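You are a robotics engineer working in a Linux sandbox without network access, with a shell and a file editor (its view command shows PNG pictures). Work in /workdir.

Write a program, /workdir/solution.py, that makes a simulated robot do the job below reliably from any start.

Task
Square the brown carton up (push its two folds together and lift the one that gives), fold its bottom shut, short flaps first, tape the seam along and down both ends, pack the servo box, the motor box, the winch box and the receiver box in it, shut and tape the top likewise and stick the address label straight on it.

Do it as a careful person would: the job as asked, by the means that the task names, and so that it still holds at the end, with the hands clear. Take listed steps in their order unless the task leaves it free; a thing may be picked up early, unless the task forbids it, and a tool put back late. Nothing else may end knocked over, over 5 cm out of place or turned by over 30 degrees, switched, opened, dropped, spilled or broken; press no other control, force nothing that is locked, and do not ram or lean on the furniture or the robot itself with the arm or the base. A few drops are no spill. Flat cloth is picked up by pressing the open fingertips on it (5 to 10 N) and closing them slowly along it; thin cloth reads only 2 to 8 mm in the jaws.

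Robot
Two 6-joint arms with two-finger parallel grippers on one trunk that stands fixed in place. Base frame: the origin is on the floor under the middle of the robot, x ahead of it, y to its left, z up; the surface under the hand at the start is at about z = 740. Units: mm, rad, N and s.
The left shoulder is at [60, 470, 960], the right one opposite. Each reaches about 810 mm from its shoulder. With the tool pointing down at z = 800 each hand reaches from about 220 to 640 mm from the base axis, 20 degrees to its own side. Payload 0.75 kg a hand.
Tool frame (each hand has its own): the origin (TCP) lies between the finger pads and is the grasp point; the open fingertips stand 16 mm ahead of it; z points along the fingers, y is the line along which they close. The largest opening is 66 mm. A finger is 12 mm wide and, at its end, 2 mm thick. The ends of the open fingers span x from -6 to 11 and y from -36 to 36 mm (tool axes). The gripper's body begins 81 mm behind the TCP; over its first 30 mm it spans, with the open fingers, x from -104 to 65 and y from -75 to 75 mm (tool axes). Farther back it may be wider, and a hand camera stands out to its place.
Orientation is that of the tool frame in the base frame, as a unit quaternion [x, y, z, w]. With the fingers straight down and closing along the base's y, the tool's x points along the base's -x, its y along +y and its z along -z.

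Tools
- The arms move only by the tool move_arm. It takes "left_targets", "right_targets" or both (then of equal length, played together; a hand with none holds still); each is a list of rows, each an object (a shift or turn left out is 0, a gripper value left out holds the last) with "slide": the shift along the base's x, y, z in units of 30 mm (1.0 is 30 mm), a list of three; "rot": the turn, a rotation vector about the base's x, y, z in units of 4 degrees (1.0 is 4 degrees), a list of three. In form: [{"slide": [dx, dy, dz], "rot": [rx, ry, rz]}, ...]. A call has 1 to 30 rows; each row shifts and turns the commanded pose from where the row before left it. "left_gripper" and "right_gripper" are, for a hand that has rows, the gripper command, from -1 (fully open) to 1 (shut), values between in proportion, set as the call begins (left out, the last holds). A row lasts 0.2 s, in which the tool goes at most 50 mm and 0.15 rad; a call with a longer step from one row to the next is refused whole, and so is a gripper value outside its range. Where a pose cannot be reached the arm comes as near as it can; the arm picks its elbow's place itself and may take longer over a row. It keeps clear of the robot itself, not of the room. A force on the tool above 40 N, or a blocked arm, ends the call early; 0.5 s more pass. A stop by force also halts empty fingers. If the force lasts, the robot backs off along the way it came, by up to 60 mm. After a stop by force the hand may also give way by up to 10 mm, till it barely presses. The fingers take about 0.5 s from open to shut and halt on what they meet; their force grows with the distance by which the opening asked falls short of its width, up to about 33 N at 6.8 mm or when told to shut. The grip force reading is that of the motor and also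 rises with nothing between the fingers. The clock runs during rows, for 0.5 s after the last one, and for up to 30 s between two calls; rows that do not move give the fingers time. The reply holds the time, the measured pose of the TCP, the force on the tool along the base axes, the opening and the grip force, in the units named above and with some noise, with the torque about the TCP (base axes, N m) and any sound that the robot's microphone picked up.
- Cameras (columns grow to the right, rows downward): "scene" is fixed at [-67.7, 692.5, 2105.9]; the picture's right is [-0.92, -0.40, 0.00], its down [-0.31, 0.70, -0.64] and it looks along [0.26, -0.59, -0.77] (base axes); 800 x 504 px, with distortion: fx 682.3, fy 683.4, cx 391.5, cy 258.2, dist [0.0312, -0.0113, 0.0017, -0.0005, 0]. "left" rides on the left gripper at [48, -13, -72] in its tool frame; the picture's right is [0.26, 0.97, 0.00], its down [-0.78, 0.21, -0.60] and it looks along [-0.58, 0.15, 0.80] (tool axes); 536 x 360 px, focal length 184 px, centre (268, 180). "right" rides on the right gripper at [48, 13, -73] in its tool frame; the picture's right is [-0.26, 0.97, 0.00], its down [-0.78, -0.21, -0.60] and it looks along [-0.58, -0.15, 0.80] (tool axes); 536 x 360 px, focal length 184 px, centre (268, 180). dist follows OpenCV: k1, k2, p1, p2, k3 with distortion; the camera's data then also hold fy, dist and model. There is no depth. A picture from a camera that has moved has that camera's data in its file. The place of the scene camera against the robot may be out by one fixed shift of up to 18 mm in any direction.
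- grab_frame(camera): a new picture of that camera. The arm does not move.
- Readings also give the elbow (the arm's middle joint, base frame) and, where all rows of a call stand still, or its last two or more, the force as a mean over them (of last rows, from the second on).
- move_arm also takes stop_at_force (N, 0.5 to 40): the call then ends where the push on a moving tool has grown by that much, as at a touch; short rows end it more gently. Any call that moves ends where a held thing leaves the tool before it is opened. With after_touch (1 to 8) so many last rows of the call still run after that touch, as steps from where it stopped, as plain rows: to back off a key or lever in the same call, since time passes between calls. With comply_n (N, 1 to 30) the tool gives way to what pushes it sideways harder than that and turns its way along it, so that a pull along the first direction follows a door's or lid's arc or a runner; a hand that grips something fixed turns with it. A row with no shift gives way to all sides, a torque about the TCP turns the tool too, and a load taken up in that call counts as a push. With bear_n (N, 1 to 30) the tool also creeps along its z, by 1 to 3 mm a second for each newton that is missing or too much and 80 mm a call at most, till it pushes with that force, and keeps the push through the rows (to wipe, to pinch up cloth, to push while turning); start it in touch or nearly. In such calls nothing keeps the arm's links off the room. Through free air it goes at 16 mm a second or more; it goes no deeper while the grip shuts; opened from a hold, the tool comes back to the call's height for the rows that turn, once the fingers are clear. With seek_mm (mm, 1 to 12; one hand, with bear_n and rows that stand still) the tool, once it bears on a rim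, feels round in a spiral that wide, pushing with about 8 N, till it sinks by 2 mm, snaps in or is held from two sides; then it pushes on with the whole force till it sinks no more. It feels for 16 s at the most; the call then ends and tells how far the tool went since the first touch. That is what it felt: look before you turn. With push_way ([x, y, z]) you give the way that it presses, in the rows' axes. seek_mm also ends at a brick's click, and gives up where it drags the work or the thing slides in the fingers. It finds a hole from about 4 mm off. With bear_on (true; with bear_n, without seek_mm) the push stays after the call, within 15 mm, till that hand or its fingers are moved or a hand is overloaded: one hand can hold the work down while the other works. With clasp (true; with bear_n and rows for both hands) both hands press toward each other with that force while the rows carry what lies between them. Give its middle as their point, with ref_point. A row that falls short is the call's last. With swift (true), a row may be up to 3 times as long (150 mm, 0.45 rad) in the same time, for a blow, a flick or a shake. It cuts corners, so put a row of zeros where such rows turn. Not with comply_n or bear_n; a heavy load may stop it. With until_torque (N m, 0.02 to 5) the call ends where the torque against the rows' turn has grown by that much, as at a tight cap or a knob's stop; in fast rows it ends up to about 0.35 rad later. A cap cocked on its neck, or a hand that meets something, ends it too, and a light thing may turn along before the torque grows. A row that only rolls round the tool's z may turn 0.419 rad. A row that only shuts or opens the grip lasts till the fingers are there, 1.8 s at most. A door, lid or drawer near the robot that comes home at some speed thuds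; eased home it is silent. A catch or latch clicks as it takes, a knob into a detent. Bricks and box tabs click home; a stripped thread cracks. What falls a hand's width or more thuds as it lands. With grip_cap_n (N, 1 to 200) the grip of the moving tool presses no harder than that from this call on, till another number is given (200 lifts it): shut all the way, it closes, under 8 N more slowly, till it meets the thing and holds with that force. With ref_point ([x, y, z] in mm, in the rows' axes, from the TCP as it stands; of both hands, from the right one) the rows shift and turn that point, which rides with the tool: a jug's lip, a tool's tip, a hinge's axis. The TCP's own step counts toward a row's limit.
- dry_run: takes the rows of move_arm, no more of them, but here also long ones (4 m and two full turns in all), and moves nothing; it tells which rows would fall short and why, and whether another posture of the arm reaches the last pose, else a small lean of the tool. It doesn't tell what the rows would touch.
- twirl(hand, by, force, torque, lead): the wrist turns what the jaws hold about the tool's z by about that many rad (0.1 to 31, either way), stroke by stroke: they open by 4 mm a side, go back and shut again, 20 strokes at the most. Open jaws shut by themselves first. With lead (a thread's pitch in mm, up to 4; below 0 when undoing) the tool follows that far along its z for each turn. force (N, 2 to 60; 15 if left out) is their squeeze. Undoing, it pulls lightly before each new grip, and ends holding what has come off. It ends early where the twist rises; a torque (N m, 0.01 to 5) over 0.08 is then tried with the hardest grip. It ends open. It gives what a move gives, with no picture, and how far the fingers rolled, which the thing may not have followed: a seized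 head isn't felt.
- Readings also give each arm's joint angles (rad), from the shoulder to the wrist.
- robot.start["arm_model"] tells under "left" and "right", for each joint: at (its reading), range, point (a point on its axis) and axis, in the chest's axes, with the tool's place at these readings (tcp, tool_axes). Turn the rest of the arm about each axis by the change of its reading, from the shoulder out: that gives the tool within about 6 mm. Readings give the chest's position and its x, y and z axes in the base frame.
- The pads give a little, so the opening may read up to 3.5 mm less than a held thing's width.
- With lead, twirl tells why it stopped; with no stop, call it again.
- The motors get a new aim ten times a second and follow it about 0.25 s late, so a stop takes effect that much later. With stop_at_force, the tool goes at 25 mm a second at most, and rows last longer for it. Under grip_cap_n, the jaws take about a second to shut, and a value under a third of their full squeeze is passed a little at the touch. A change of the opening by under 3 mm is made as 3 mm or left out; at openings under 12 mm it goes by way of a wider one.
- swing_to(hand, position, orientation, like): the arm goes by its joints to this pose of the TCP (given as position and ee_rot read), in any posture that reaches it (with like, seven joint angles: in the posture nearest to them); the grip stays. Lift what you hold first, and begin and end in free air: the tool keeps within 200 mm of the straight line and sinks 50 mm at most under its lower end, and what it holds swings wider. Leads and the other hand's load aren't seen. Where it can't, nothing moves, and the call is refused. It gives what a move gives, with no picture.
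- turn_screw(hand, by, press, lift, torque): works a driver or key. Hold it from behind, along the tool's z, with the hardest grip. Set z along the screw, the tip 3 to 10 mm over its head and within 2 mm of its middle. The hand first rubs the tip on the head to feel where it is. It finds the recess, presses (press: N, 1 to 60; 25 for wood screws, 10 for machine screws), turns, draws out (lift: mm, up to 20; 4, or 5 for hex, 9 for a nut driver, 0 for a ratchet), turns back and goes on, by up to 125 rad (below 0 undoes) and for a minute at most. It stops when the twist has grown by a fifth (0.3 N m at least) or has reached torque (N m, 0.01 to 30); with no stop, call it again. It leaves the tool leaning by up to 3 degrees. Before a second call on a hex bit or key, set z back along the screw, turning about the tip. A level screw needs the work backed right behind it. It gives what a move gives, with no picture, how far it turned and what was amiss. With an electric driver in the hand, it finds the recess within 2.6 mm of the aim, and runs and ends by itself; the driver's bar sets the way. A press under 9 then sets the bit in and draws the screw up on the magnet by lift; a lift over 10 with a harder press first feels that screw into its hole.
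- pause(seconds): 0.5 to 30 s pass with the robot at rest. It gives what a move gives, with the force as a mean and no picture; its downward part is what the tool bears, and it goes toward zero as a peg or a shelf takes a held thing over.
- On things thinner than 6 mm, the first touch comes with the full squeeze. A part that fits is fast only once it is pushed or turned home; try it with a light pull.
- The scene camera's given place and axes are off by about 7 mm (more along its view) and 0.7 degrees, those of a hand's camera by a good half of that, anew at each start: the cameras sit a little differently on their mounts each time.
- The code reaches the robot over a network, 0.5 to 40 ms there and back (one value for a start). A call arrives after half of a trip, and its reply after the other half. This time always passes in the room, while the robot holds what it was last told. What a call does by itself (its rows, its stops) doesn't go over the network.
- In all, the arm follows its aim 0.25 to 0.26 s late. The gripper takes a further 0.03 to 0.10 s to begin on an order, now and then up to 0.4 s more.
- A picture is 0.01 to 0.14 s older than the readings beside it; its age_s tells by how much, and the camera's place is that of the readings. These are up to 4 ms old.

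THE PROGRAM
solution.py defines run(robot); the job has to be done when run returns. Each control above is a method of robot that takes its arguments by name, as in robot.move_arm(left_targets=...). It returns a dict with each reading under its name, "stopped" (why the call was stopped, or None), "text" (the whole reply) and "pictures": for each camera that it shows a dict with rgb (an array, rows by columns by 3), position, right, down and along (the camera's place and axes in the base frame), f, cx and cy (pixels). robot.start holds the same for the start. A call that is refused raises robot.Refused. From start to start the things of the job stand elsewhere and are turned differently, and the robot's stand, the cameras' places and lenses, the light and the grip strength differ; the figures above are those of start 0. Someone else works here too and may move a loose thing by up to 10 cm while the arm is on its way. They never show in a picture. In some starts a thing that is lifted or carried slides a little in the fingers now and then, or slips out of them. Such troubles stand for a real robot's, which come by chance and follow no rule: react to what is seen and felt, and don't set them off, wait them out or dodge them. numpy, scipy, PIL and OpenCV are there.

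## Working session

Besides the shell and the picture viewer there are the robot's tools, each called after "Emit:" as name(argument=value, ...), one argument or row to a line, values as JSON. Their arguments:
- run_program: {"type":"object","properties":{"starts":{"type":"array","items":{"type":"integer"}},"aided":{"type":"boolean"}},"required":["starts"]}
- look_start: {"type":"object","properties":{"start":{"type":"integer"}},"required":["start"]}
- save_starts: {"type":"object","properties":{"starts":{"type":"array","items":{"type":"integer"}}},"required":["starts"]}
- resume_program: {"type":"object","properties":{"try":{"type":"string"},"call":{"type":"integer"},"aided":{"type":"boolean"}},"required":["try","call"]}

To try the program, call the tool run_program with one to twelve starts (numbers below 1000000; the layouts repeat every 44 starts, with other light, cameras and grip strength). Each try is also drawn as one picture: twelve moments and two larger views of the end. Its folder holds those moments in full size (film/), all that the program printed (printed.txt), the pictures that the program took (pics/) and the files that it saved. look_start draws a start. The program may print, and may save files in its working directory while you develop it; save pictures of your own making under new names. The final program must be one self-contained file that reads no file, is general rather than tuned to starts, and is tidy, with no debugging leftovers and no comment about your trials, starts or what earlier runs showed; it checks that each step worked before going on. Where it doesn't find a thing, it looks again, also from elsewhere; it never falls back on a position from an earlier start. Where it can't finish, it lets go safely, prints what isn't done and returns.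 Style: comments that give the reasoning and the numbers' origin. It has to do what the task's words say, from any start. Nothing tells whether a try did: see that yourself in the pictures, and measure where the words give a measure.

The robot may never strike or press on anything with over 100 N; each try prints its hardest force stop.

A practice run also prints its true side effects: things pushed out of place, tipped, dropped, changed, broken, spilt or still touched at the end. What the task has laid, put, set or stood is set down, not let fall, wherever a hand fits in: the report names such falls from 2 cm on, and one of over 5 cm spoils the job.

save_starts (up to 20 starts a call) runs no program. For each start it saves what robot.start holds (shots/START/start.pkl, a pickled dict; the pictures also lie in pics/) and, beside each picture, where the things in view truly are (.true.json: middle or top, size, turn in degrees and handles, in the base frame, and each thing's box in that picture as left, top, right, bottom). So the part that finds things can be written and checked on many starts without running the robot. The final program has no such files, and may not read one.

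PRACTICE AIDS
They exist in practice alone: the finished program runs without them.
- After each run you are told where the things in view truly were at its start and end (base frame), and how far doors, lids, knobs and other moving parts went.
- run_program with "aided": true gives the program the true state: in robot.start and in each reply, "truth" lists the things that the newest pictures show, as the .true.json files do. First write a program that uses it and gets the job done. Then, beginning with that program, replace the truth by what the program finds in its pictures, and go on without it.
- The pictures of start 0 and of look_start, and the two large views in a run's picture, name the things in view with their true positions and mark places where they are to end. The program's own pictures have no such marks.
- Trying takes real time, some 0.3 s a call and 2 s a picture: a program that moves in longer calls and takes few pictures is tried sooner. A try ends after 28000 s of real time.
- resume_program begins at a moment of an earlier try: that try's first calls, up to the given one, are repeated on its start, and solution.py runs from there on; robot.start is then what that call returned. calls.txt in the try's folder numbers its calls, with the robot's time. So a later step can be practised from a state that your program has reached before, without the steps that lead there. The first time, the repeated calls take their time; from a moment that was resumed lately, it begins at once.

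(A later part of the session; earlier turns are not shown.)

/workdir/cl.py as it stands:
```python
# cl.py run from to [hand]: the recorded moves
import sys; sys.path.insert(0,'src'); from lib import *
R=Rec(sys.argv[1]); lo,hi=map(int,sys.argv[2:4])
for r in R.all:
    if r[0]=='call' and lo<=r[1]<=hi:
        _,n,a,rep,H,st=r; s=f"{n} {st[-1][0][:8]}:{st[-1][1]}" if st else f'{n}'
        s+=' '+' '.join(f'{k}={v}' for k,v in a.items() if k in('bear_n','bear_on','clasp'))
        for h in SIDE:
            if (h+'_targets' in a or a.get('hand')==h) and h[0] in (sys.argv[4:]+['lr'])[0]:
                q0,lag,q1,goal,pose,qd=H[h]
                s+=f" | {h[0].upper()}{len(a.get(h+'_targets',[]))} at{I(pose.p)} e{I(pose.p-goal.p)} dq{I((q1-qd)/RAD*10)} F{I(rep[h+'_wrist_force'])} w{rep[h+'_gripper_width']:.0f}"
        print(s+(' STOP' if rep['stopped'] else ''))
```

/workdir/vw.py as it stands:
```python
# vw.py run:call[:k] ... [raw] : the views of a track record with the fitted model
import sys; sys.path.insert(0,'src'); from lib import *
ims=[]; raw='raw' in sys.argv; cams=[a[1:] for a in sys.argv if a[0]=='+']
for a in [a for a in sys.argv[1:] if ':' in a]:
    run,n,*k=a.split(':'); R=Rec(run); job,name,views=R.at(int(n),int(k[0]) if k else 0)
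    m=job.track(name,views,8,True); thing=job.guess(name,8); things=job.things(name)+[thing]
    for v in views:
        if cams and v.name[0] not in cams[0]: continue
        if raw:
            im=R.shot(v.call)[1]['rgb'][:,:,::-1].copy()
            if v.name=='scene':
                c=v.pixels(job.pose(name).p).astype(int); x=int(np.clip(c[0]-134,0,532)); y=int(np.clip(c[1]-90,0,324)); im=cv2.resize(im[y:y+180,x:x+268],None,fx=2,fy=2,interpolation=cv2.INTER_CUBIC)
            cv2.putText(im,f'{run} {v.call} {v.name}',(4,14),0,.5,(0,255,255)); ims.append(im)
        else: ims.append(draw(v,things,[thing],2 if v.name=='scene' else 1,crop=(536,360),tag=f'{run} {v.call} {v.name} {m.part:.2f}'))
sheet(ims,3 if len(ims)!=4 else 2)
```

```bash
cd /workdir; python lg.py 119/13 420 680 -a | cut -c1-170 | head -80; python cl.py 119_start13 628 650 r | cut -c1-220
```

```text
##### 119_start13
 427 slr 292/96%/1.5 t[428,-266,794] y77 W89 rt11 | err[2,0,2] y1 W-0
== 427 stage 4
 429 servo sr 0/0%/12.0! [377,197,765] y10 | err[-4,-2,0] y1
 429 hunt servo sr no
 432 servo srr 10/80%/4.3! [379,195,765] y9 | err[-1,-3,0] y0
 435 servo srrl 45/98%/2.3 [377,196,765] y10 | err[-3,-3,0] y1
435 pack_box servo box
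 441 servo sl 82/100%/1.8 [377,197,765] y10 | err[-4,-2,0] y1
 448 servo sl 63/92%/2.7 [373,-26,813] y0 held[-1,0,4] | err[-1,-2,-2] y0
 457 servo sl 46/91%/2.8 [375,-31,756] y0 | err[-1,-3,0] y0
457 pack_box servo box
 462 servo slr 104/13%/4.3! [375,-31,756] y0 | err[34,61,0] y2
 465 servo slr 92/0%/12.0! [375,-31,756] y0 | err[39,71,0] y2
 465 hunt servo slr found [336,-103,756] y-1 | err[1,-1,0] y1
 465 servo slr 85/93%/2.0 [336,-103,756] y-1 | err[1,-1,0] y1
 470 servo slr 77/95%/1.9 [336,-105,756] y-1 | err[0,-2,0] y1
     right room 3 (-13, 22, -180) slack 175 q5 1.0
 479 slr 303/96%/1.6 t[428,-266,794] y77 W89 rt11 | err[2,0,2] y1 W0
 482 servo slr 72/94%/2.9 [443,-269,968] y77 held[-4,0,6] | err[3,-1,-3] y0
 490 servo slr 41/100%/2.7 [482,-277,760] y78 | err[3,0,-3] y1
== 490 stage 5
 493 motor slr 38/100%/2.5 [395,98,769] y10 | err[-1,-1,0] y1
493 pack_box motor box
 500 motor sl 81/100%/1.9 [394,98,769] y10 | err[-2,-1,0] y1
 507 motor sl 61/92%/2.7 [372,-24,815] y0 held[4,0,6] | err[-1,-3,-1] y0
 516 motor sl 52/98%/2.6 [373,-28,759] y1 | err[-1,-2,-1] y1
516 pack_box motor box
 521 motor slr 96/98%/1.6 [373,-25,759] y1 | err[0,0,-1] y1
     right room 3 (167, 24, 0) slack 90 q5 1.8
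 529 slr 199/98%/2.1 t[428,-265,794] y77 W89 rt11 | err[2,0,2] y1 W0
 532 motor slr 58/91%/3.1 [414,-262,973] y77 held[3,0,6] | err[1,0,-2] y0
 541 motor slr 42/88%/2.3 [376,-254,765] y77 | err[2,-1,-2] y0
== 541 stage 6
 544 winch slr 35/66%/4.1! [470,213,767] y9 | err[-3,0,0] y0
 544 hunt winch slr no
 547 winch slrr 57/65%/3.1! [470,213,767] y9 | err[-3,-1,0] y0
 547 hunt winch slrr no
 549 winch slrrl 91/77%/2.1 [470,213,767] y10 | err[-2,0,0] y1
549 pack_box winch box
 555 winch sl 83/98%/1.9 [469,213,767] y10 | err[-3,-1,0] y1
 562 winch sl 58/98%/2.8 [372,-26,811] y0 held[2,0,4] | err[-1,-2,-1] y-0
 570 winch sl 50/98%/2.8 [374,-28,757] y1 | err[0,-3,-1] y1
570 pack_box winch box
 578 winch slr 98/98%/1.7 [374,-27,757] y1 | err[0,-2,-1] y1
     right room 3 (-13, 15, -180) slack 141 q5 1.2
 587 slr 286/96%/1.7 t[428,-266,794] y77 W89 rt11 | err[1,0,2] y1 W0
 590 winch slr 76/20%/4.9! [445,-268,1001] y78 held[-1,0,4] | err[-1,1,31] y-0
 602 winch slr 52/100%/2.4 [461,-275,801] y77 | err[1,-1,4] y1
== 602 stage 7
 605 receiver slr 61/93%/2.4 [490,116,761] y9 | err[-2,0,0] y0
605 pack_box receiver box
 612 receiver sl 66/100%/2.2 [491,115,761] y10 | err[-2,-1,0] y1
 620 receiver sl 45/96%/2.8 [373,-24,809] y0 held[6,0,5] | err[0,-3,0] y-0
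 628 receiver sl 45/93%/3.0 [373,-28,751] y1 | err[0,-3,-1] y1
628 pack_box receiver box
 635 receiver slr 80/98%/1.8 [373,-26,751] y1 | err[-1,0,-1] y1
     right room 3 (167, 24, 0) slack 76 q5 1.9
 644 slr 223/96%/2.4 t[418,-266,794] y77 W90 rt12 | err[3,-1,2] y1 W1
>>645 thud
 649 receiver slr 33/6%/8.7! [415,-262,1057] y-102 held[3,0,7] | err[85,-20,256] y-0
 652 receiver slr 33/6%/13.6! [415,-262,1057] y-102 held[3,0,7] | err[85,-20,256] y-0
  !!652 pack_box: Trouble('the receiver box is not to be seen') line [919, 897]
Once more, as the receiver box is not to be seen.
 657 receiver sr 0/0%/12.0! [415,-262,751] y1 | err[85,-20,-50] y-77
 657 hunt receiver sr no
 659 receiver srr 0/0%/12.0! [415,-262,751] y1 | err[85,-20,-50] y-77
 659 hunt receiver srr no
 661 receiver srrl 2/0%/12.0! [415,-262,751] y1 | err[85,-20,-50] y-77
 661 hunt receiver srrl no
 663 receiver srrlr 11/9%/9.5! [415,-262,751] y1 | err[85,-20,-50] y-77
 663 hunt receiver srrlr no
 665 receiver srrlrl 16/6%/9.6! [415,-262,751] y1 | err[85,-20,-50] y-77
 665 hunt receiver srrlrl no
 667 receiver srrlrlr 20/5%/9.5! [415,-262,751] y1 | err[85,-20,-50] y-77
 667 hunt receiver srrlrlr no
 669 receiver srrlrlrl 20/5%/9.5! [415,-262,751] y1 | err[85,-20,-50] y-77
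 669 hunt receiver srrlrlrl no
Once more, as the receiver box is not to be seen.
 675 receiver sr 0/0%/12.0! [415,-262,751] y1 | err[85,-20,-50] y-77
629 pack_box:913 
630 carry_bo:897  | R22 at[372,-24,814] e[-1,4,-1] dq[4,6,-9,-1,2,7] F[-8,-9,3] w66
631 carry_bo:897  | R1 at[373,-25,812] e[0,3,-2] dq[1,6,-5,5,0,-9] F[9,11,-5] w66
632 carry_bo:897  | R1 at[372,-29,815] e[-1,-1,0] dq[0,-2,4,5,-1,-5] F[11,11,-4] w66
636 carry_bo:898  | R6 at[372,-26,762] e[-1,-1,3] dq[2,-5,4,-6,-1,7] F[-6,-9,4] w66
637 carry_bo:898  | R1 at[372,-25,758] e[-1,1,-1] dq[2,1,1,2,-4,-2] F[-8,-10,3] w66
638 carry_bo:899  | R3 at[373,-24,758] e[0,1,-1] dq[0,3,-2,4,-3,-5] F[-3,-4,3] w42
639 carry_bo:903  | R6 at[373,-27,814] e[0,-1,0] dq[-1,-1,3,-1,-1,0] F[0,0,-8] w42
640 carry_bo:904  | R16 at[413,-262,1008] e[0,0,-2] dq[0,2,2,-1,-3,2] F[-14,-5,-5] w42
641 carry_bo:904  | R1 at[413,-262,1010] e[0,0,0] dq[0,0,0,-1,0,-2] F[-4,-2,-6] w42
645 pack_box:913  | R3 at[413,-262,1010] e[0,0,0] dq[0,0,0,-1,0,-2] F[-2,0,0] w66
646 carry_bo:897  | R30 at[414,-262,1065] e[1,0,0] dq[-2,1,-1,2,-2,-2] F[9,7,4] w66
```

```bash
cd /workdir; python cl.py 119_start13 578 603 r | cut -c1-220; grep -n "SIZES *=" -A8 src/p6_things.py | head -20; python vw.py 119/13:590 2>&1 | tail -3
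```

```text
579 carry_bo:898  | R6 at[373,-28,762] e[-1,-1,1] dq[0,-5,7,1,-2,0] F[-11,-18,4] w66
580 carry_bo:899  | R3 at[373,-27,762] e[-1,0,1] dq[0,-5,6,2,-3,2] F[-6,-10,5] w45
581 carry_bo:903  | R6 at[376,-26,814] e[2,1,-2] dq[-1,5,-6,-1,-1,-4] F[4,4,-7] w47
582 carry_bo:903  | R1 at[374,-26,817] e[0,1,1] dq[0,-3,2,2,-2,2] F[15,22,-4] w45
583 carry_bo:904  | R14 at[444,-269,1006] e[-1,0,2] dq[1,0,-5,-1,9,0] F[11,8,3] w45
584 carry_bo:904  | R1 at[445,-268,1005] e[0,1,1] dq[-1,0,-2,3,1,-6] F[11,9,2] w45
591 set_box_:882  | R9 at[463,-273,900] e[0,0,-1] dq[-1,0,3,2,-6,0] F[2,2,4] w45
592 set_box_:883  | R10 at[493,-281,822] e[11,-3,17] dq[-7,-17,-7,-7,3,-4] F[-11,-8,20] w45
593 set_box_:883  | R1 at[494,-280,822] e[12,-2,17] dq[-7,-16,-7,-7,-3,-1] F[-3,-9,31] w46
594 set_box_:883  | R1 at[489,-277,811] e[7,1,6] dq[-3,-3,-7,-3,-5,-3] F[3,-8,34] w46
595 set_box_:883  | R1 at[487,-276,807] e[5,1,2] dq[-2,2,-7,-1,-5,3] F[11,-5,31] w46
596 set_box_:883  | R1 at[480,-274,804] e[-2,4,-1] dq[3,1,0,5,-1,1] F[21,3,23] w46
597 set_box_:884 bear_n=4 | R8 at[468,-274,805] e[-14,3,0] dq[10,-7,9,16,19,0] F[8,2,8] w45
598 set_box_:886  | R3 at[460,-277,798] e[-8,-2,-7] dq[2,4,7,3,6,-4] F[2,0,3] w60
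599 set_box_:888  | R18 at[437,-271,995] e[-7,-2,-9] dq[3,0,16,2,2,-4] F[0,-1,-7] w60
21:SIZES = {'servo box': (48, 66, 32), 'motor box': (44, 68, 40), 'winch box': (46, 64, 36), 'receiver box': (44, 60, 24),
22-         'board': (190, 200, 9), 'label': (114, 76, 0.5)}
23-SHAPES = {name: [centred(SIZES[name], paint)] for name, paint in {**GOODS, 'board': 'wood', 'label': 'white'}.items()}
24-# The feeder, in the frame of the label that lies on it.
25-SHAPES['feeder'] = SHAPES['label'] + [cuboid((-23.5, -60, -75), (85, 60, -1), 'dark')]
26-# Held by one end, the label bends 13 degrees down after its first third.
27-SHAPES['loose label'] = [cuboid((0, -38, 0), (38, 38, 0.5), 'white'),
28-                         Solid(Pose((38, 0, 0), ry(13 * RAD))(list(product((0, 76), (-38, 38), (0, 0.5)))), 'white')]
29-# The tape gun lying on its side: origin in its middle, x toward the roller, z up.
```

View /workdir/v/a.png

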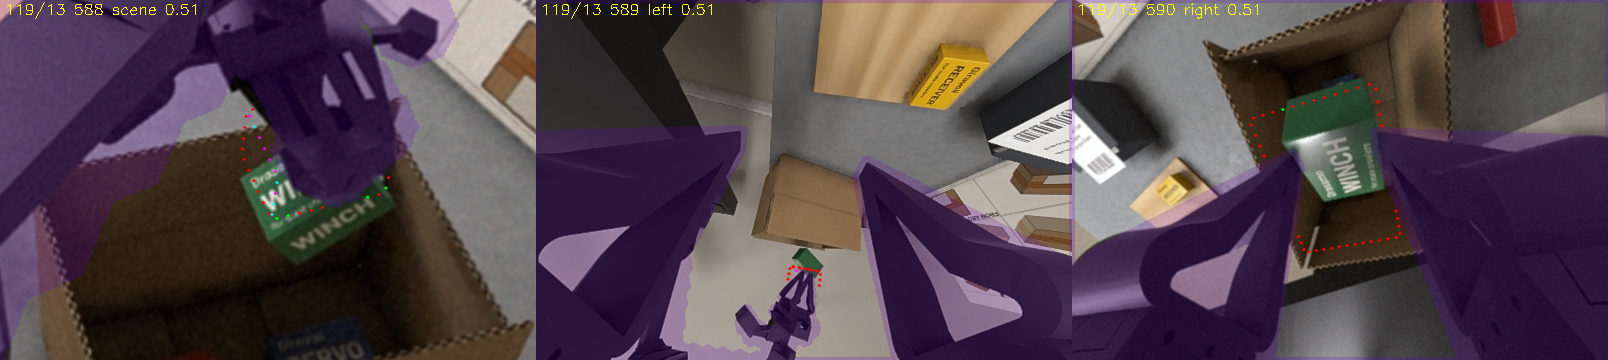

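```bash
cd /workdir; grep -l "thud\|left the tool\|slipped" runs/*/log.txt | head -30; grep -h -B2 -A3 "left the tool\|slipped\|no longer" runs/*/log.txt | cut -c1-200 | head -60
```

```text
runs/091_start0/log.txt
runs/093_start5/log.txt
runs/096_start11/log.txt
runs/097_start0/log.txt
runs/108_start7/log.txt
runs/119_start13/log.txt
  348 track carton slrr 441/4%/4.1! b[343,-273,876] y52 W87 lb57 bb-7 rt-8 rb62 | err[108,118,-123] y-47 W-3 bt=16 bb=-18 TILT[-0.2  0.9 -0.3]
  348 hunt carton slrr 379/17%/6.5! b[343,-273,876] y52 W87 lb57 bb-7 rt-8 rb62 | err[108,118,-123] y-47 W-3 bt=16 bb=-18 TILT[-0.2  0.9 -0.3] 2s
   >>349 stopped in row 14 (left hand): the held thing left the tool; the commanded pose is now the meas L[-1,5,-2] R[3,1,1]
  349 track carton slrr 441/4%/4.1! b[343,-273,876] y52 W87 lb57 bb-7 rt-8 rb62 | err[101,110,-118] y-15 W-2 bb=0 TILT[-0.1  0.9 -0.5]
  349 hunt carton slrr 379/17%/6.6! b[343,-273,876] y52 W87 lb57 bb-7 rt-8 rb62 | err[101,110,-118] y-15 W-2 bb=0 TILT[-0.1  0.9 -0.5] 2s
  351 track carton slrrr 620/4%/3.7! b[343,-273,876] y52 W87 lb57 bb-7 rt-8 rb62 | err[-2,105,-2] y-64 W0 bt=6 TILT[0.  1.  0.2]
--
   >>863 heard: snap
866 t975 put_back tape gun
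   >>868 stopped in row 11 (right hand): the held thing left the tool; the commanded pose is now the mea L[-4,6,-2] R[2,0,0]
  !!868 put_back: Trouble('the right arm met something on its way') line [402]
Once more, as the right arm met something on its way.
  871 track carton sl 204/80%/1.8 b[332,-267,876] y66 W87 fb92 lb90 bt-4 bb89 rb89 | err[1,0,-1] y1 W-0 
--
  376 track gun sr 205/94%/2.1 [513,-509,974] y15 held[50,-19,24][0,-28,0] | err[-3,1,-1] y0
  382 track gun sr 207/93%/2.3 [508,-508,878] y16 held[41,-19,43][0,-50,0] | err[-3,1,-2] y0
   >>383 stopped in row 6 (right hand): the held thing left the tool; the commanded pose is now the meas L[-3,2,19] R[1,0,0]
  !!383 put_back: Trouble('the right arm met something on its way') line [472]
Once more, as the right arm met something on its way.
  388 track carton slr 296/94%/1.5 b[420,-137,876] y47 W90 fb51 lb88 bb52 rb83 | err[0,-1,-1] y-1 W0 
--
713 t1182 pack_box motor box
  723 track motor slr 76/96%/1.8 [281,-3,768] y1 | err[-2,0,-1] y1
   >>729 stopped in row 1 (right hand): the held thing left the tool; the commanded pose is now the meas L[0,-1,0] R[-6,-12,-2]
  !!729 pack_box: Trouble('the right hand was stopped or lost its hold') line [804, 788]
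Once more, as the right hand was stopped or lost its hold.

--
  377 track gun slr 203/76%/2.5 [537,-556,949] y-15 held[59,-17,3][-1,-3,2] | err[0,2,1] y-1
     right room 0 (64, 58, -89) slack 182 q5 -1.4
   >>379 stopped in row 10 (right hand): the held thing left the tool; the commanded pose is now the mea L[-8,8,-4] R[-2,2,1]
  !!379 put_gun_back: Trouble('the right hand was stopped or lost its hold') line [515]

FAILED Trouble('the right hand was stopped or lost its hold') 4 min cpu 7
```

```bash
cd /workdir; cat src/p5_eye.py | sed -n 150,338p
```

```text
def sampled(image, pixels):
    """The image between its pixels; 0 outside."""
    flat = np.clip(pixels.reshape(-1, 2), -9, 2000).astype(np.float32)
    flat = np.resize(flat, (len(flat) // 1000 + 1, 1000, 2))
    values = cv2.remap(image, flat, None, cv2.INTER_LINEAR).reshape(-1, *image.shape[2:])
    return values[:pixels[..., 0].size].reshape(pixels.shape[:-1] + image.shape[2:])


class Edges:
    """Points on those edges of the things that should show in a view, and how the picture changes across them."""

    def __init__(self, view, things, sought, reach):
        self.view, camera = view, view.camera()
        solids = [solid for thing in things for solid in thing.solids]
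        self.owner = np.array([k for k, thing in enumerate(things) for _ in thing.solids])
        R, p = stacked(things)
        index = np.concatenate([[k] * len(s.edges) for k, s in enumerate(solids) if things[self.owner[k]] in sought])
        ends = np.concatenate([s.edges for k, s in enumerate(solids) if things[self.owner[k]] in sought])
        # A point for every 6 pixels of an edge, but no nearer together than 4 mm.
        world = ends @ R[index].transpose(0, 2, 1) + p[index, None]
        apart_px = np.linalg.norm(np.diff(view.pixels(world), axis=1)[:, 0], axis=1)
        counts = np.minimum(apart_px / 6, np.linalg.norm(ends[:, 1] - ends[:, 0], axis=1) / 4).round().astype(int)
        edge = np.repeat(np.arange(len(ends)), counts)
        part = (np.arange(len(edge)) - np.repeat(np.cumsum(counts) - counts, counts) + 0.5) / counts[edge]
        self.solid, self.local = index[edge], ends[edge, 0] + part[:, None] * (ends[edge, 1] - ends[edge, 0])
        points = self.points(R, p)
        self.at, self.depth = view.pixels(points), camera.local(points)[:, 2]
        along = view.pixels(points + 0.01 * (world[edge, 1] - world[edge, 0])) - self.at
        # A step across is a pixel, or up to three where a thing is so near that a pixel is under 1.4 mm.
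        self.across = along[:, ::-1] * (1, -1) / (np.linalg.norm(along, axis=1, keepdims=True) + 1e-9)
        self.across *= np.clip(1.4 * view.f / np.maximum(self.depth, 20), 1, 3)[:, None]
        self.keep((self.depth > 20) & (sampled(view.clear, self.at) > 0.99))

        # What lies on either side tells whether an edge shows, and as a change of colour or of shade alone.
        here, a, b = (view.cast(things, self.at + side * self.across) for side in (0, -1.2, 1.2))
        paints = np.array([solid.paint for solid in solids] + [PAINT['table']])
        self.sides = np.stack([LOOKS[paints[a[1]]], LOOKS[paints[b[1]]]], axis=1)
        self.plain = paints[a[1]] == paints[b[1]]
        stepped = np.abs(np.minimum(a[0], 5000) - np.minimum(b[0], 5000)) > 15 + 0.05 * self.depth
        creased = (a[1] >= 0) & (b[1] >= 0) & (((a[2] * b[2]).sum(1) < 0.7) | stepped)
        self.keep((here[0] > self.depth - 2) & (~self.plain | creased & (reach < 8)))

        # Where a glossy face glares, its colour tells nothing.
        for side, own in zip((-3, 3), self.sides.transpose(1, 0, 2)):
            looks = sampled(view.image, self.at + side * self.across)
            self.plain |= (np.abs(own[:, 1:]).sum(1) > 0.55) & (looks[:, 0] > 1.35) & (np.abs(tint(looks)).sum(1) < 0.15)

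        self.step = np.linalg.norm(self.across, axis=1)
        self.grain = view.f / self.depth / self.step      # steps to a millimetre
        self.offsets = np.arange(-reach, reach + 1.0)
        line = self.at[:, None] + np.arange(-reach - 2, reach + 3)[:, None] * self.across[:, None]
        beside = self.across[:, None, ::-1] * (1.5, -1.5)
        profile = sum(sampled(view.image, line + k * beside) for k in (-1, 0, 1)) / 3
        light = np.clip((profile[:, 4:, 0] + profile[:, :-4, 0]) / 2, 0.35, 1.0)
        change = np.diff(self.sides, axis=1)[:, 0]
        change[np.abs(change[:, 1:]).sum(1) > 0.3, 0] = 0
        # The plain change places an edge best; that of the tint also shows where one side lies in shadow.
        coloured = np.maximum(part_of(slope(profile), change) / light,
                              0.8 * part_of(slope(tint(profile)), np.diff(tint(self.sides), axis=1)[:, 0]))
        self.strength = np.where(self.plain[:, None], np.abs(slope(profile)[..., 0]) * 2 / light, coloured)
        clear = sampled(view.clear, line)
        self.strength *= (clear[:, 4:] > 0.99) & (clear[:, :-4] > 0.99)

    def keep(self, wanted):
        for name in ('solid', 'local', 'at', 'depth', 'across', 'sides', 'plain'):
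            if hasattr(self, name):
                setattr(self, name, getattr(self, name)[wanted])

    def points(self, R, p):
        return (R[self.solid] @ self.local[..., None])[..., 0] + p[self.solid]

    def place(self, R, p, camera):
        """How many steps across each point has moved since the picture was read."""
        return ((self.view.pixels(self.points(R, p), camera) - self.at) * self.across).sum(1) / self.step ** 2

    def match(self, place, width):
        """How far each point is from the likeliest edge within about `width` steps, and how distinct that edge is."""
        before, peak, after = self.strength[:, :-2], self.strength[:, 1:-1], self.strength[:, 2:]
        miss = self.offsets[1:-1] + 0.5 * (before - after) / np.minimum(before + after - 2 * peak, -1e-6) - place[:, None]
        distinct = np.clip((peak - 0.12) / 0.35, 0, 1) * (peak >= before) * (peak > after)
        trust = distinct / (1 + (miss / width) ** 2) ** 2
        best = np.arange(len(miss)), (trust * np.sqrt(np.clip(peak, 0, 1))).argmax(1)
        return np.where(trust[best] > 0, miss[best], 0), trust[best]


class Match(namedtuple('Match', 'shown part doubt support')):
    """How many points of a thing's colour edges should show, what part of them does, by about how many mm
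    (a degree counts as one) its pose may be off, and by how many points all its edges speak for it."""

    @property
    def score(self):
        return self.part * self.shown / (self.shown + 10)

    @property
    def sure(self):
        return self.part > 0.75 and self.shown > 20 and self.doubt < 4

    @property
    def refuted(self):
        return self.shown > 25 and self.part < 0.6


def fit(views, things, sought, widths=(8, 4, 2, 1.2)):
    """Moves the sought things and the views' unknowns till the edges match, looking ever less far for them."""
    unknowns = list({id(u): u for u in [*sought, *(u for view in views for u in view.unknowns)]}.values())
    free = [(u, k) for u in unknowns for k in np.flatnonzero(u.spread)]
    columns = {id(u): [j for j, (owner, _) in enumerate(free) if owner is u] for u in unknowns}
    prior = np.array([u.spread[k] ** -2 for u, k in free])
    for width in widths:
        edges = [Edges(view, things, sought, int(2 * width + 2)) for view in views]
        for _ in range(4):
            normal, pull = np.diag(prior), -prior * [u.x[k] for u, k in free]
            R, p = stacked(things)
            moved = [pair for thing in sought for pair in thing.varied(lambda: stacked(things))]
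            for edge in edges:
                view, camera = edge.view, edge.view.camera()
                place = edge.place(R, p, camera)
                miss, trust = edge.match(place, width)
                cameras = [c for u in view.unknowns for c in u.varied(view.camera)]
                own = [j for u in [*sought, *view.unknowns] for j in columns[id(u)]]
                varied = [edge.place(*pair, camera) for pair in moved] + [edge.place(R, p, c) for c in cameras]
                J = (np.reshape(varied, (len(own), len(place))) - place) / LITTLE
                # Neighbouring points err alike, and the shapes are true to about a millimetre.
                weight = trust * np.where(edge.plain, 0.3, 1) / (0.5 + width + (1.5 * edge.grain) ** 2) / 2
                normal[np.ix_(own, own)] += J * weight @ J.T
                pull[own] += J @ (weight * miss)
            for (u, k), step in zip(free, np.linalg.solve(normal, pull)):
                u.x[k] += step
    R, p = stacked(things)
    tally = np.zeros((len(things), 3))
    for edge in edges:
        found = edge.match(edge.place(R, p, edge.view.camera()), 1.5 + edge.grain[:, None])[1] > 0.25
        # An edge of shade alone often fails to show, so its absence counts less.
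        support = np.where(found, 1, np.where(edge.plain, -1, -1.5))
        np.add.at(tally, edge.owner[edge.solid], np.column_stack([~edge.plain, found & ~edge.plain, support]))
    variance = np.diag(np.linalg.inv(normal))
    return [Match(shown, found / max(shown, 1), np.sqrt(sum(variance[j] for j in columns[id(thing)] if free[j][1] < 6)), support)
            for thing in sought for shown, found, support in [tally[things.index(thing)]]]


def search(views, others, thing, shifts, turns):
    """Tries the thing at all these shifts and turns about the upright. Gives it where its colour shows best,
    for each turn, the best first."""
    parts = [(solid, pose) for solid, pose in zip(thing.solids, thing.poses()) if solid.paint != PAINT['dark']]
    paints = {solid.paint for solid, _ in parts}
    rng = np.random.default_rng(0)
    inside = np.vstack([pose(rng.dirichlet([0.15] * len(solid.corners), 100 // len(parts)) @ solid.corners) for solid, pose in parts])
    middle = inside.mean(0)
    # The colour has to end where the thing does.
    rim = inside[ConvexHull(inside[:, :2]).vertices]
    outside = np.vstack([rim, (rim + np.roll(rim, 1, 0)) / 2])
    outside += 22 * (outside - middle) * (1, 1, 0) / np.linalg.norm((outside - middle)[:, :2], axis=1, keepdims=True)
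    points = (np.vstack([inside, outside]) - middle).astype(np.float32)
    weights = np.r_[[1 / len(inside)] * len(inside), [-0.4 / len(outside)] * len(outside)]
    scores = np.zeros((len(turns), len(shifts)))
    for view in views:
        camera = view.camera()
        like = np.max([view.likeness(paint) for paint in paints], axis=0)
        pro, contra = view.clear.copy(), view.clear.copy()
        for other in others:
            for solid, pose in zip(other.solids, other.poses()):
                corners = pose(solid.corners)
                if camera.local(corners)[:, 2].min() > 20:
                    if any(np.abs(LOOKS[solid.paint, 1:] - LOOKS[paint, 1:]).sum() < 0.15 for paint in paints):
                        view.blank(pro, corners, camera)
                    if np.linalg.norm(corners - camera.p, axis=1).min() < np.linalg.norm(middle - camera.p) - 40:
                        view.blank(contra, corners, camera)
        evidence = cv2.blur((like * pro - 0.5 * (1 - like) * contra).astype(np.float32), (3, 3))
        places = camera.local(middle + shifts).astype(np.float32)[:, None]
        for k, angle in enumerate(turns):
            local = places + points @ (rz(angle).T @ camera.R).astype(np.float32)
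            scores[k] += sampled(evidence, view.f * local[..., :2] / np.maximum(local[..., 2:], 1) + view.centre.astype(np.float32)) @ weights
    return [thing.moved(placed(middle, rz(turns[k]), middle + shifts[scores[k].argmax()])) for k in np.argsort(-scores.max(1))]


def likeliest(views, others, candidates, widths=(8, 4, 2, 1.2), enough=0.9):
    """Fits the candidates in turn till one matches well; gives the best match, and its thing."""
    fits = []
    for thing in candidates:
        fits.append((fit(views, others + [thing], [thing], widths)[0], thing))
        if fits[-1][0].score > enough:
            break
    return max(fits, key=lambda found: found[0].support)


def patch(x, y, step):
    """Shifts along the table, up to x and y either way."""
    return np.array([(u, v, 0) for u in np.arange(-(x // step), x // step + 1) for v in np.arange(-(y // step), y // step + 1)]) * step
```

```bash
cd /workdir; python lg.py 097/0 710 760 -a | cut -c1-170 | head -30; python cl.py 097_start0 724 731 r | cut -c1-200; sed -n 105,150p src/p5_eye.py; grep -n "class HeldThing" -A22 src/p6_things.py src/p5_eye.py | cut -c1-180; cat src/p4_plan.py
```

```text
##### 097_start0
 713 motor sl 43/86%/3.1 [281,-4,768] y1 | err[-2,-1,-1] y1
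713 pack_box motor box
 723 motor slr 76/96%/1.8 [281,-3,768] y1 | err[-2,0,-1] y1
>>729 stopped in row 1 (right hand): the held thing left the tool L[0,-1,0] R[-6,-12,-2]
!!729 pack_box: Trouble('the right hand was stopped or lost its hold') line [804, 788]
Once more, as the right hand was stopped or lost its hold.
FAILED Abort('too many troubles') 19 min cpu 132
724 carry_bo:783  | R6 at[280,-6,768] e[-1,-2,-6] dq[0,4,6,0,-4,1] F[-8,-18,3] w66
725 carry_bo:783  | R1 at[280,-5,771] e[-1,-1,-4] dq[0,5,-2,0,2,2] F[-1,-1,-6] w66
726 carry_bo:783  | R1 at[281,-2,776] e[0,1,1] dq[0,0,-2,0,1,-2] F[9,25,-5] w66
727 carry_bo:784  | R3 at[281,-3,775] e[0,0,1] dq[0,-2,1,-1,-1,-2] F[7,16,0] w43
728 carry_bo:788  | R6 at[281,-4,826] e[0,-1,-3] dq[0,5,-2,-1,1,-1] F[0,-1,-6] w45
729 carry_bo:788  | R1 at[281,-3,828] e[0,0,-1] dq[0,4,-5,-1,3,-1] F[-6,-12,-2] w38 STOP
        view.camera, view.unknowns = lambda: camera, []
        return view

    def pixels(self, points, camera=None):
        local = (camera or self.camera()).local(points)
        return self.f * local[..., :2] / np.maximum(local[..., 2:], 1) + self.centre

    def blank(self, image, points, camera, grow=0):
        """Sets all within the outline round these points to 0."""
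        outline = cv2.convexHull(np.clip(self.pixels(points, camera), -5000, 5000).round().astype(np.int32))
        cv2.fillConvexPoly(image, outline, 0)
        cv2.polylines(image, [outline], True, 0, 2 * grow + 1)

    def hide_balls(self, balls):
        camera = self.camera()
        ring = np.array([rz(a)[0] for a in np.arange(8) * np.pi / 4]) * 1.1
        for *middle, radius in balls[camera.local(balls[:, :3])[:, 2] > balls[:, 3]]:
            self.blank(self.clear, middle + ring @ frame(middle - camera.p, x=camera.R[:, 0]).T * (radius + 3), camera)

    def likeness(self, paint):
        """How much each pixel has this colour, from 0 to 1. Glare makes colours paler."""
        image = cv2.blur(self.image, (3, 3))
        seen, own = tint(image), (LOOKS[paint, 1:] / LOOKS[paint, 0]).astype(np.float32)
        if not own.any():
            return np.clip(image[..., 0] / LOOKS[paint, 0], 0, 1) ** 2 * (np.abs(seen).sum(-1) < 0.25)
        strength = np.linalg.norm(own)
        nearest = np.clip(seen @ own / strength ** 2, 0.75, 1.25)[..., None] * own
        return np.exp(-((seen - nearest) ** 2).sum(-1) / (0.02 + 0.22 * strength) ** 2)

    def cast(self, things, pixels):
        """Depth, solid (or -1) and face normal of what shows at these pixels."""
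        camera = self.camera()
        rays = np.column_stack([(pixels - self.centre) / self.f, np.ones(len(pixels))]) @ np.linalg.inv(camera.R)
        depth, which, normal = np.full(len(rays), np.inf), np.full(len(rays), -1), np.zeros((len(rays), 3))
        solids = [pair for thing in things for pair in zip(thing.solids, thing.poses())]
        for k, (solid, pose) in enumerate(solids):
            normals = solid.planes[:, :3] @ pose.R.T
            slope = normals @ rays.T + 1e-12
            t = -(solid.planes[:, 3] + normals @ (camera.p - pose.p))[:, None] / slope
            entries = np.where(slope < 0, t, -np.inf)
            entry = entries.max(0)
            hit = (entry > 0) & (entry < depth) & (entry < np.where(slope > 0, t, np.inf).min(0))
            depth[hit], which[hit], normal[hit] = entry[hit], k, normals[entries[:, hit].argmax(0)]
        return depth, which, normal


src/p6_things.py:35:class HeldThing(Thing):
src/p6_things.py-36-    """Between the jaws a thing can slide along them and swivel, but hardly move across."""
src/p6_things.py-37-
src/p6_things.py-38-    def __init__(self, solids, tool, guess, spread):
src/p6_things.py-39-        super().__init__(solids, guess, spread * vec(1, 0.15, 1, 0.2, 1.5, 0.3))
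src/p6_things.py-40-        self.tool = tool
src/p6_things.py-41-
src/p6_things.py-42-    @property
src/p6_things.py-43-    def pose(self):
src/p6_things.py-44-        return self.tool @ nudge(self.x) @ self.guess
src/p6_things.py-45-
src/p6_things.py-46-
src/p6_things.py-47-class CartonThing(Thing):
src/p6_things.py-48-    """The carton with its shear and its flaps' angles as further unknowns."""
src/p6_things.py-49-
src/p6_things.py-50-    FLAPS = list(product(WALLS, ('top', 'bottom')))
src/p6_things.py-51-    PLATES = [cuboid((0, -length / 2, -CARD / 2), (height, length / 2, CARD / 2), 'card')
src/p6_things.py-52-              for _, length, height in Carton(Pose()).plates().values()]
src/p6_things.py-53-
src/p6_things.py-54-    def __init__(self, carton, spread=(0,) * 6, shear=0, flaps=None):
src/p6_things.py-55-        super().__init__(self.PLATES, Pose(carton.middle), [*spread, shear] + [(flaps or {}).get(f, 0) for f in self.FLAPS])
src/p6_things.py-56-        self.first = Carton(self.guess.inv() @ carton.pose, carton.shear, carton.folds)
src/p6_things.py-57-

# ---------------------------------------------------------------- finding a way

def between(poses, step=25.0):
    """The poses with more of them put in between."""
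    out = [poses[0]]
    for a, b in zip(poses, poses[1:]):
        d, angle = a.gap(b)
        n = int(np.ceil(max(1, d / step, angle * 200 / step)))
        out += [a.toward(b, (i + 1) / n) for i in range(n)]
    return out


STAND = span(Pose(), (-400, -700, 600), (175, 700, 820))
GUARDED = Blocks([span(Pose(), (-400, -700, 600), (176, 700, 835))])


def off_guard(arm, q):
    """How clear the hand is of the zone round the stand in which the robot halts it, as dry_run tells.

    That goes by the readings, and takes hold from 2 mm before; the halt is silent, so it counts double.
    """
    balls = hand_balls(round(arm.width))
    return 2 * (GUARDED.clearance(np.column_stack([arm.told.forward(q - arm.offset)(balls[:, :3]), balls[:, 3]])) - 4)


class Space:
    """How clear an arm's postures are of the things, the table and the other arm."""

    def __init__(self, body, arm, blocks):
        self.arm, self.other = arm, body.other(arm).balls()
        self.blocks = Blocks(list(blocks) + [span(Pose(), (-400, -1200, 600), (1400, 1200, TABLE)), STAND]
                             + [span(a.shoulder, (-100, -75, -250), (60, 75, -70)) for a in body.arms])

    def room(self, q):
        balls = self.arm.balls(q)
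        return min(self.blocks.clearance(balls), apart(balls, self.other) - 10, off_guard(self.arm, q))

    def free(self, a, b, need):
        """Whether the straight way in the joints keeps the clearance that `need` asks for."""
        n = int(np.abs(b - a) @ REACH / 18) + 2
        steps = (a + t * (b - a) for t in np.random.default_rng(0).permutation(np.linspace(0, 1, n)))
        return all(self.room(q) >= need(q) for q in steps)

    def handy(self, q, like):
        """Whether rows of tool poses can lead through a posture: wrist and elbow bent, and the wrist off the shoulder's axis."""
        out = np.hypot(*self.arm.shoulder.local(self.arm.chain(q)[2])[:2])
        return joint_room(q) > 0.1 and q[4] * np.sign(like[4]) > 0.25 and q[2] > 0.6 and out > 130 and q[1] + q[2] > 0

    def way(self, a, b, margin):
        """Postures from a to b, from two random trees. Near ends that are tight themselves the margin is eased."""
        ends = [(q, self.room(q) - 1.5) for q in (a, b)]

        def need(q):
            return min([margin] + [r + 0.04 * max(0, np.abs(q - e) @ REACH - 60) for e, r in ends])

        if self.free(a, b, need):
            return [a, b]
        rng = np.random.default_rng(1)
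        trees = [[a]], [[b]]
        for k in range(4000):
            mine, theirs = trees[k % 2], trees[1 - k % 2]
            aim = mine[rng.integers(len(mine))][-1]
            if k % 3 == 0 or k < 12:      # most ways out lead up, or back along the fingers
                here = self.arm.forward(aim)
                aim = self.arm.follow(here.shifted(Z * rng.uniform(20, 120) - here.R[:, 2] * rng.uniform(0, 60)), aim)
            else:
                aim = aim + rng.normal(size=6) * rng.choice([25, 60, 130]) / REACH
            near, meet = (min(tree, key=lambda branch: np.abs(branch[-1] - aim) @ REACH) for tree in (mine, theirs))
            if self.handy(aim, a) and self.free(near[-1], aim, need):
                mine.append(near + [aim])
                if self.free(aim, meet[-1], need):
                    path = (mine[-1] + meet[::-1])[::1 if k % 2 else -1]
                    return self.shortened(self.shortened(path, need)[::-1], need)
        raise Trouble('the %s arm finds no free way' % self.arm.hand)

    def shortened(self, path, need):
        path = [a + t * (b - a) for a, b in zip(path, path[1:]) for t in (0, 0.33, 0.67)] + path[-1:]
        kept = [0]
        while kept[-1] < len(path) - 1:
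            i = kept[-1]
            kept.append(next(j for j in range(len(path) - 1, i, -1) if j == i + 1 or self.free(path[i], path[j], need)))
        return [path[i] for i in kept]

    def gate(self, a, b, margin):
        """A posture between a and b with room to swing the wrist through straight."""
        level = a[4] / (a[4] - b[4])
        for aside, lift, stretch in product((0, 0.35, 0.8), (0, 0.25, 0.5, 0.8), (0, 0.4)):
            for t in sorted(np.linspace(0, 1, 7), key=lambda t: abs(t - level)):
                ends = [a + t * (b - a) - vec(aside, lift, stretch, 0, 0, 0) for _ in range(2)]
                ends[0][4], ends[1][4] = 0.35 * np.sign(a[4]), 0.35 * np.sign(b[4])
                if self.handy(ends[0], a) and self.arm.forward(ends[0]).p[0] > 180 and self.free(*ends, lambda q: margin + 10):
                    return ends[0]
        raise Trouble('the %s arm has no room to turn its wrist over' % self.arm.hand)


# About how far the hand's parts go, in mm, for a radian of each joint.
REACH = vec(550, 550, 450, 180, 250, 110)


def swing(body, arm, way, step=35.0):
    """Moves the arm through these postures, straight in its joints."""
    track = []
    for a, b in zip(way, way[1:]):
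        poses = [arm.forward(a + t * (b - a)) for t in np.linspace(0, 1, 9)]
        d, angle = np.max([p.gap(n) for p, n in zip(poses, poses[1:])], axis=0) * 8
        n = int(np.ceil(max(1, d / step, angle * 280 / step, np.abs(b - a).max() * 250 / step)))
        track += [a + (b - a) * (i + 1) / n for i in range(n)]
    if body.play({arm: track + track[-1:]}):
        raise Trouble('the %s arm met something on its way' % arm.hand)


def retreat(body, arm, *shifts, step=18.0):
    """Takes the fingertips away by these steps, rising over the stand. A wrist that would come straight or to a stop is kept stiff."""
    way = [arm.joints]
    for shift in shifts:
        n = int(np.linalg.norm(shift) / 20) + 1
        for _ in range(n):
            before = way[-1]
            aim = arm.forward(before).shifted(shift / n)
            aim = next((aim.shifted(Z * up) for up in range(0, 60, 5) if off_guard(arm, arm.follow(aim.shifted(Z * up), before)) > 4), aim)
            q = arm.follow(aim, before)
            if (q[4] * np.sign(before[4]) < min(0.3, abs(before[4])) or joint_room(q) < min(0.08, joint_room(before))
                    or arm.slack(aim) < 8):
                q = before.copy()
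                for _ in range(5):
                    J = arm.jacobian(q)[:3]
                    q[:3] += np.linalg.solve(J @ J.T + 900 * np.eye(3), J @ (aim(TIP) - arm.forward(q)(TIP)))
            way.append(q)
    swing(body, arm, way, step + 3)


def travel(body, arm, goal, blocks, margin=22.0, within=None, step=35.0):
    """Takes the arm round the things to a posture, or to a pose in the nearest posture."""
    if isinstance(goal, Pose):
        choice = arm.postures(goal)
        if not choice:
            raise Trouble('the %s arm cannot reach its place' % arm.hand)
        goal = min(choice, key=lambda q: np.abs(q - arm.joints) @ REACH)
    space = Space(body, arm, blocks)
    if arm.joints[4] * goal[4] < 0:
        swing(body, arm, space.way(arm.joints, space.gate(arm.joints, goal, margin), margin), step)
        body.turn_wrist_over(arm)
    swing(body, arm, space.way(arm.joints, goal, margin), step)
    if within:
        end = arm.forward(goal)
        if max(np.multiply(arm.pose.gap(end), (1, 150))) > within:
            body.go(arm, end, within=within)


Plan = namedtuple('Plan', 'arm path posture room')


def choose(body, arm, options, blocks, work=(), beyond=(), enough=15.0, step=30.0):
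    """The best of several lists of poses, with the posture to begin it in and its clearance.

    `blocks` must be kept clear of all along; `work` is what the fingers are meant to touch, so only
    the rest of the hand must keep clear of it, and only in the first two poses. Poses `beyond`
    the path's end need only be within reach.
    """
    space = Space(body, arm, blocks)
    work = Blocks(work) if work else None
    best = None
    for poses in options:
        for q in arm.postures(poses[0]):
            dense = between(poses, step)
            track = arm.traced(q, dense)
            if not track or not arm.traced(track[-1], between([poses[-1], *beyond], step)):
                continue
            # Soft joints track badly at full stretch, next to a stop and with a straight wrist.
            score = -np.abs(q - arm.joints) @ REACH / 700
            score -= max(0, 35 - min(arm.slack(p) for p in poses)) / 4
            score -= max(0, 0.3 - min(joint_room(t) for t in track)) * 25
            score -= max(0, 0.4 - min(abs(t[4]) for t in track)) * 50
            room = enough
            for k, t in enumerate(track):
                if best and score + room < best[0]:
                    break
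                balls = arm.balls(t)
                body_balls = balls[balls[:, 3] > 6]
                room = min(room, space.blocks.clearance(body_balls), apart(balls, space.other) - 5, off_guard(arm, t))
                if work and k <= len(between(poses[:2], step)) - 1:
                    room = min(room, work.clearance(balls[balls[:, 3] > 11.5]))
            if not best or score + room > best[0]:
                best = score + room, Plan(arm, poses, q, room)
    if not best:
        raise Trouble('the %s arm has no posture for its next step' % arm.hand)
    return best[1]


def possible(plan, cases):
    """What `plan` gives for those cases that it can deal with."""
    found = []
    for case in cases:
        try:
            found.append(plan(case))
        except Trouble as trouble:
            last = trouble
    if not found:
        raise last
    return found
```

```bash
cd /workdir; cp -r src old/src_119b; sed -n 1,175p src/p8_steps.py; cat t43.py; grep -n "def encloses" -A6 src/p3_room.py; sed -n 15,21p src/p6_things.py
```

```text
# ---------------------------------------------------------------- places for the work

TURNING_YAW = 10 * RAD       # its ends then point at the two hands
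WORK_YAW = 52 * RAD          # the left hand can then hold the carton while the gun goes down either end
PACKING_YAW = 85 * RAD


def work_place(job):
    """Where the carton is shut: as near to the left arm as board and feeder allow.

    It keeps about as far from the table's edge as the board does, 30 mm from the robot's stand, and
    with its flaps within the right arm's reach. The hand must fit beside the gun.
    """
    room, (x, y, _) = Blocks(job.room(without=GOODS)), job.home['board'].p
    x = np.clip(x + 5, 352, 425)
    for y in np.arange(min(y - 200, max(-140, job.home['tape gun'].p[1] + 270)), -400, -5):
        K = Carton.standing((x, y), WORK_YAW, 'bottom').rim
        outline = [(*K([u * 124, v * 87, 0])[:2], z, 0) for u in (-1, 0, 1) for v in (-1, 0, 1) for z in (TABLE + 5, TABLE + 70)]
        if room.clearance(np.array(outline)) > 22:
            return vec(x, y)
    raise Trouble('there is no free place for the carton')


def tipping_place(job):
    """Unsquared, the carton is 300 mm long."""
    x, y = work_place(job)
    return vec(x, min(y, job.places['board'].p[1] - 290))


def turning_place(job):
    """With its ends toward the two arms, the carton keeps 40 mm from the board and leaves the hand room by the gun."""
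    return vec(min(job.home['board'].p[0] + 40, 455), min(job.places['board'].p[1] - 272, max(-115, job.places['tape gun'].p[1] + 300)))


def packing_place(job):
    """Side on and well to the right of the board, so that a box can be put down between the two."""
    return vec(min(job.home['board'].p[0] + 5, 430), max(job.places['tape gun'].p[1] + 205, min(job.places['board'].p[1] - 420, -255)))


# ---------------------------------------------------------------- squaring the carton up

def under_fold(angle, lead, below):
    """A finger's place (y, z) under the right fold, which turns about the front wall's edge."""
    return -LONG / 2 + lead - WIDE * np.cos(angle * RAD), WIDE * np.sin(angle * RAD) - below


def stand_at_folds(job, plans, places, enough):
    """Brings a hand over each fold, at the best of these places along them, and lets the left one down.

    Its fingertips stand on the table, or the carton would slip under them.
    """
    both = max(possible(plans, places), key=lambda both: min(enough, both[0].room, both[1].room))
    stop, path = job.confirm('carton', *map(job.enter, both))
    job.body.go(job.left, stop[1], step=10, within=2)
    return job.touch(job.left), path


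@patient
def crack_carton(job, force, skew):
    """Pushes the flat carton's folds together and lifts the right one till the walls have given.

    The push opens it only by the 3 mm that its line lies above the lower creases. So the fingers
    stand upright, where they meet both layers, and rock through that. The right ones lean along
    the fold, so that one corner of them leads.
    """
    body, left, right = job.body, job.left, job.right
    C = job.carton.pose
    way = C.R[:, 1]
    body.hands({left: 0, right: 0})
    # Angle of the walls, lean of the tool and push in N.
    steps = ((1.2, -2, force), (7, 6, force), (16, 8, 0.6 * force), (29, 8, 6), (42, 8, 2), (55, 8, 2))
    ajar = job.carton.shear / RAD - 2
    risen = Carton(C, 52 * RAD).blocks()

    def plans(x):
        stops = [[placed(TIP, R, C([x, y, z])) for y, z in ((136, 35), (135, 5), (124, 5))]
                 for R in leans((-60, -75, -90), (12, 18, 24), (0, 150, 180, 210), C.R)]
        pushes = [[placed(TIP, C.R @ rx((across + skew) * RAD) @ ry(along * RAD) @ DOWN @ rz(roll),
                          C([np.clip(x, -34, 34), y, z]))
                   for across, (y, z) in [(-2, (-306, 30)), (-2, (-305, 5))]
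                   + [(across, under_fold(max(a, ajar), 4, 1.5 + a / 6)) for a, across, _ in steps]]
                  for along in (-15, 15) for roll in (0, np.pi)]
        return job.plan(left, stops, job.room() + risen), job.plan(right, pushes)

    stop, path = stand_at_folds(job, plans, (-34, 0, -64, 34), 8)
    # Landed on the fold, the left fingers would hold it shut. So they come from the side, and push the carton
    # on till it is 45 mm from the board.
    spare = Blocks([job.block('board')]).clearance(np.array([[*stop(TIP), 0]])) + C.local(stop(TIP))[1] - 124
    body.push(left, [stop.shifted(way * (128 - np.clip(45 - spare, 5, 30) - C.local(stop(TIP))[1]))], step=2.5,
              bear_n=3, push_way=[0, 0, -1])
    stop = job.touch(left)
    slid = Pose(way * min(0, C.local(stop(TIP))[1] - 128))
    job.carton = job.carton.moved(slid)
    path, = job.confirm('carton', Plan(right, [slid @ pose for pose in path], None, 0))
    body.go(right, *path[:2], step=10, within=2)
    lift = Z * (job.touch(right).p[2] - path[1].p[2] + 5)
    pushes = [right.braced(pose.shifted(lift), way * s[2]) for pose, s in zip(path[2:], steps)]
    # The left arm is not led, and soon left alone: stretched out, it would read its own friction as a force of 25 N.
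    body.move({left: [left.braced(stop, -way * s[2], standing=True) for s in steps[:3]], right: pushes[:3]},
              press=body.arms, unled=[left], step=4)
    for k in (3, 4, 5):
        body.move({right: [pushes[k]]}, press=[right], step=5)
        # If the walls have not given, the carton rises flat and holds the hand back.
        if (path[k + 2].p - right.pose.p) @ way > 18:
            break
    body.go(right, *[pose.shifted(-way * 4) for pose in path[k + 1:3:-1]], path[1].shifted(Z * 25), path[0].shifted(Z * 40), step=10)
    retreat(body, left, way * 14 + Z * 4, -90 * stop.R[:, 2])
    job.carton = job.carton.sheared(12 * RAD)


@patient
def open_carton(job):
    """Lifts the right fold of the cracked carton up and over, well past square."""
    body, left, right = job.body, job.left, job.right
    C, shear = job.carton.pose, job.carton.shear / RAD
    body.hands({left: 0, right: OPEN})
    first = under_fold(shear, -16, min(10, 3 * shear - 4))
    rise = [under_fold(a, 14, min(14, a)) for a in np.linspace(shear, 70, 7)]
    # Creases spring back to 0.4 of their largest fold. On the way over, the carton is slid to the
    # right, to keep its left wall off the goods.
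    over = [under_fold(a, slid - CARD / np.sin(a * RAD) + 18 / np.tan(a * RAD), below)
            for a, slid, below in ((90, 11, 14), (98, 8, 15), (108, 5, 16), (134, -35, 10),
                                   (120, -35, 18), (105, -35, 16), (92, -35, 12), (90, -36, 2))]
    risen = Carton(C, 88 * RAD).blocks()

    def plans(x):
        stops = [[placed(TIP, R, C([x, y, z])) for y, z in ((134, 35), (130, 7))]
                 for R in leans((-75, -90, -105), (30, 35, 42), (30, 120, 150, 180, 210), C.R)]
        pushes = [[placed(TIP - Y * OPEN / 2 * np.sign(R[1, 1]), R, C([np.clip(x, -34, 34), y, z]))
                   for y, z in [np.add(first, (-3, 35)), first] + rise + over]
                  for R in (C.R @ rx(20 * RAD) @ ry(along * RAD) @ DOWN @ rz(roll)
                            for along in (0, -15, 15, -28) for roll in (0, np.pi))]
        return job.plan(left, stops, job.room() + risen), job.plan(right, pushes)

    stop, path = stand_at_folds(job, plans, (-34, 0, 34, -64, 64, -74), 10)
    body.go(right, path[1], step=10, within=2)
    body.push(right, path[2:10], step=6)
    # The other finger now presses on top, so that the table's friction can take the left hand's place.
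    job.touch(right)
    job.bear(right, 16)
    retreat(body, left, -50 * stop.R[:, 2], C.R @ vec(0, 120, 130))
    body.push(right, path[10:12], step=7, bear_n=10, push_way=[0, 0, -1])
    body.push(right, path[12:13], step=7)
    body.push(right, path[13:15], step=7)
    body.push(right, path[15:], step=3)
    job.lift_off(right, C.R @ vec(0, -14, -20))
    retreat(body, right, Z * 60)
    job.carton = job.carton.sheared(77 * RAD).moved(Pose(-52 * C.R[:, 1]))


def tumbled(carton, edge, away, place, yaw, steps):
    """The carton as it tips `away` over an edge on the table, while it is dragged to a place and yaw.

    A step is the angle that it has tipped by, the part of the drag that is done, and the edge's height.
    """
    def moved(shift, angle, part, lift=0):
        R = rz(part * carton.swing_to(yaw)) @ turn(np.cross(Z, away) * angle * RAD)
        return carton.moved(placed(edge, R, edge + part * shift + Z * lift))

    shift = np.r_[place - moved(0, 90, 1).middle[:2], 0]
    return [moved(shift, *step) for step in steps]


def pinch_flaps(job, *arms):
    """A flap between the shut jaws reads 2 mm."""
    job.body.hands({arm: 0 for arm in arms})
    if min(arm.width for arm in arms) < 1:
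        raise Trouble('a flap is not in the jaws')


def leave_flaps(job, *arms):
    job.body.hands({arm: 50 for arm in arms})
    for arm in arms:
        retreat(job.body, arm, -70 * arm.pose.R[:, 2])
# crack/open planning over random layouts
import sys; sys.argv=sys.argv[:1]+sys.argv[1:]
from mock import *
Job.track=lambda *a:Match(99,1,1,99)
lo,hi=map(int,sys.argv[1:3])
for i in range(lo,hi):
    job=layjob(i); C=job.carton.pose; s=f'{i} carton{I(C.p[:2])} y{C.yaw/RAD:.0f} board{I(job.places["board"].p[:2])}'
    try:
        crack_carton(job,21,0); s2='cracked'
        open_carton(job)
    except Trouble as e: print(s,e,[x.name for x in traceback.extract_tb(e.__traceback__) if 'p8_' in x.filename][:1],flush=True)
137:    def encloses(self, point):
138-        return bool(self.up) and np.all(np.abs(self.rim.local(point)[:2]) < (LONG / 2, WIDE / 2))
    corners = [(x, 0, 16) for x in (-2.4, 8)] + [(x, y, -30) for x in (-18, 16.7) for y in (4.2, 21.9)]
    return (np.array(corners) + Y * width / 2) * (1, side, 1)


# Sizes as measured on pictures. The goods, in the order of the task, lie with their long side along y.
GOODS = {'servo box': 'blue', 'motor box': 'red', 'winch box': 'green', 'receiver box': 'yellow'}
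SIZES = {'servo box': (48, 66, 32), 'motor box': (44, 68, 40), 'winch box': (46, 64, 36), 'receiver box': (44, 60, 24),
```

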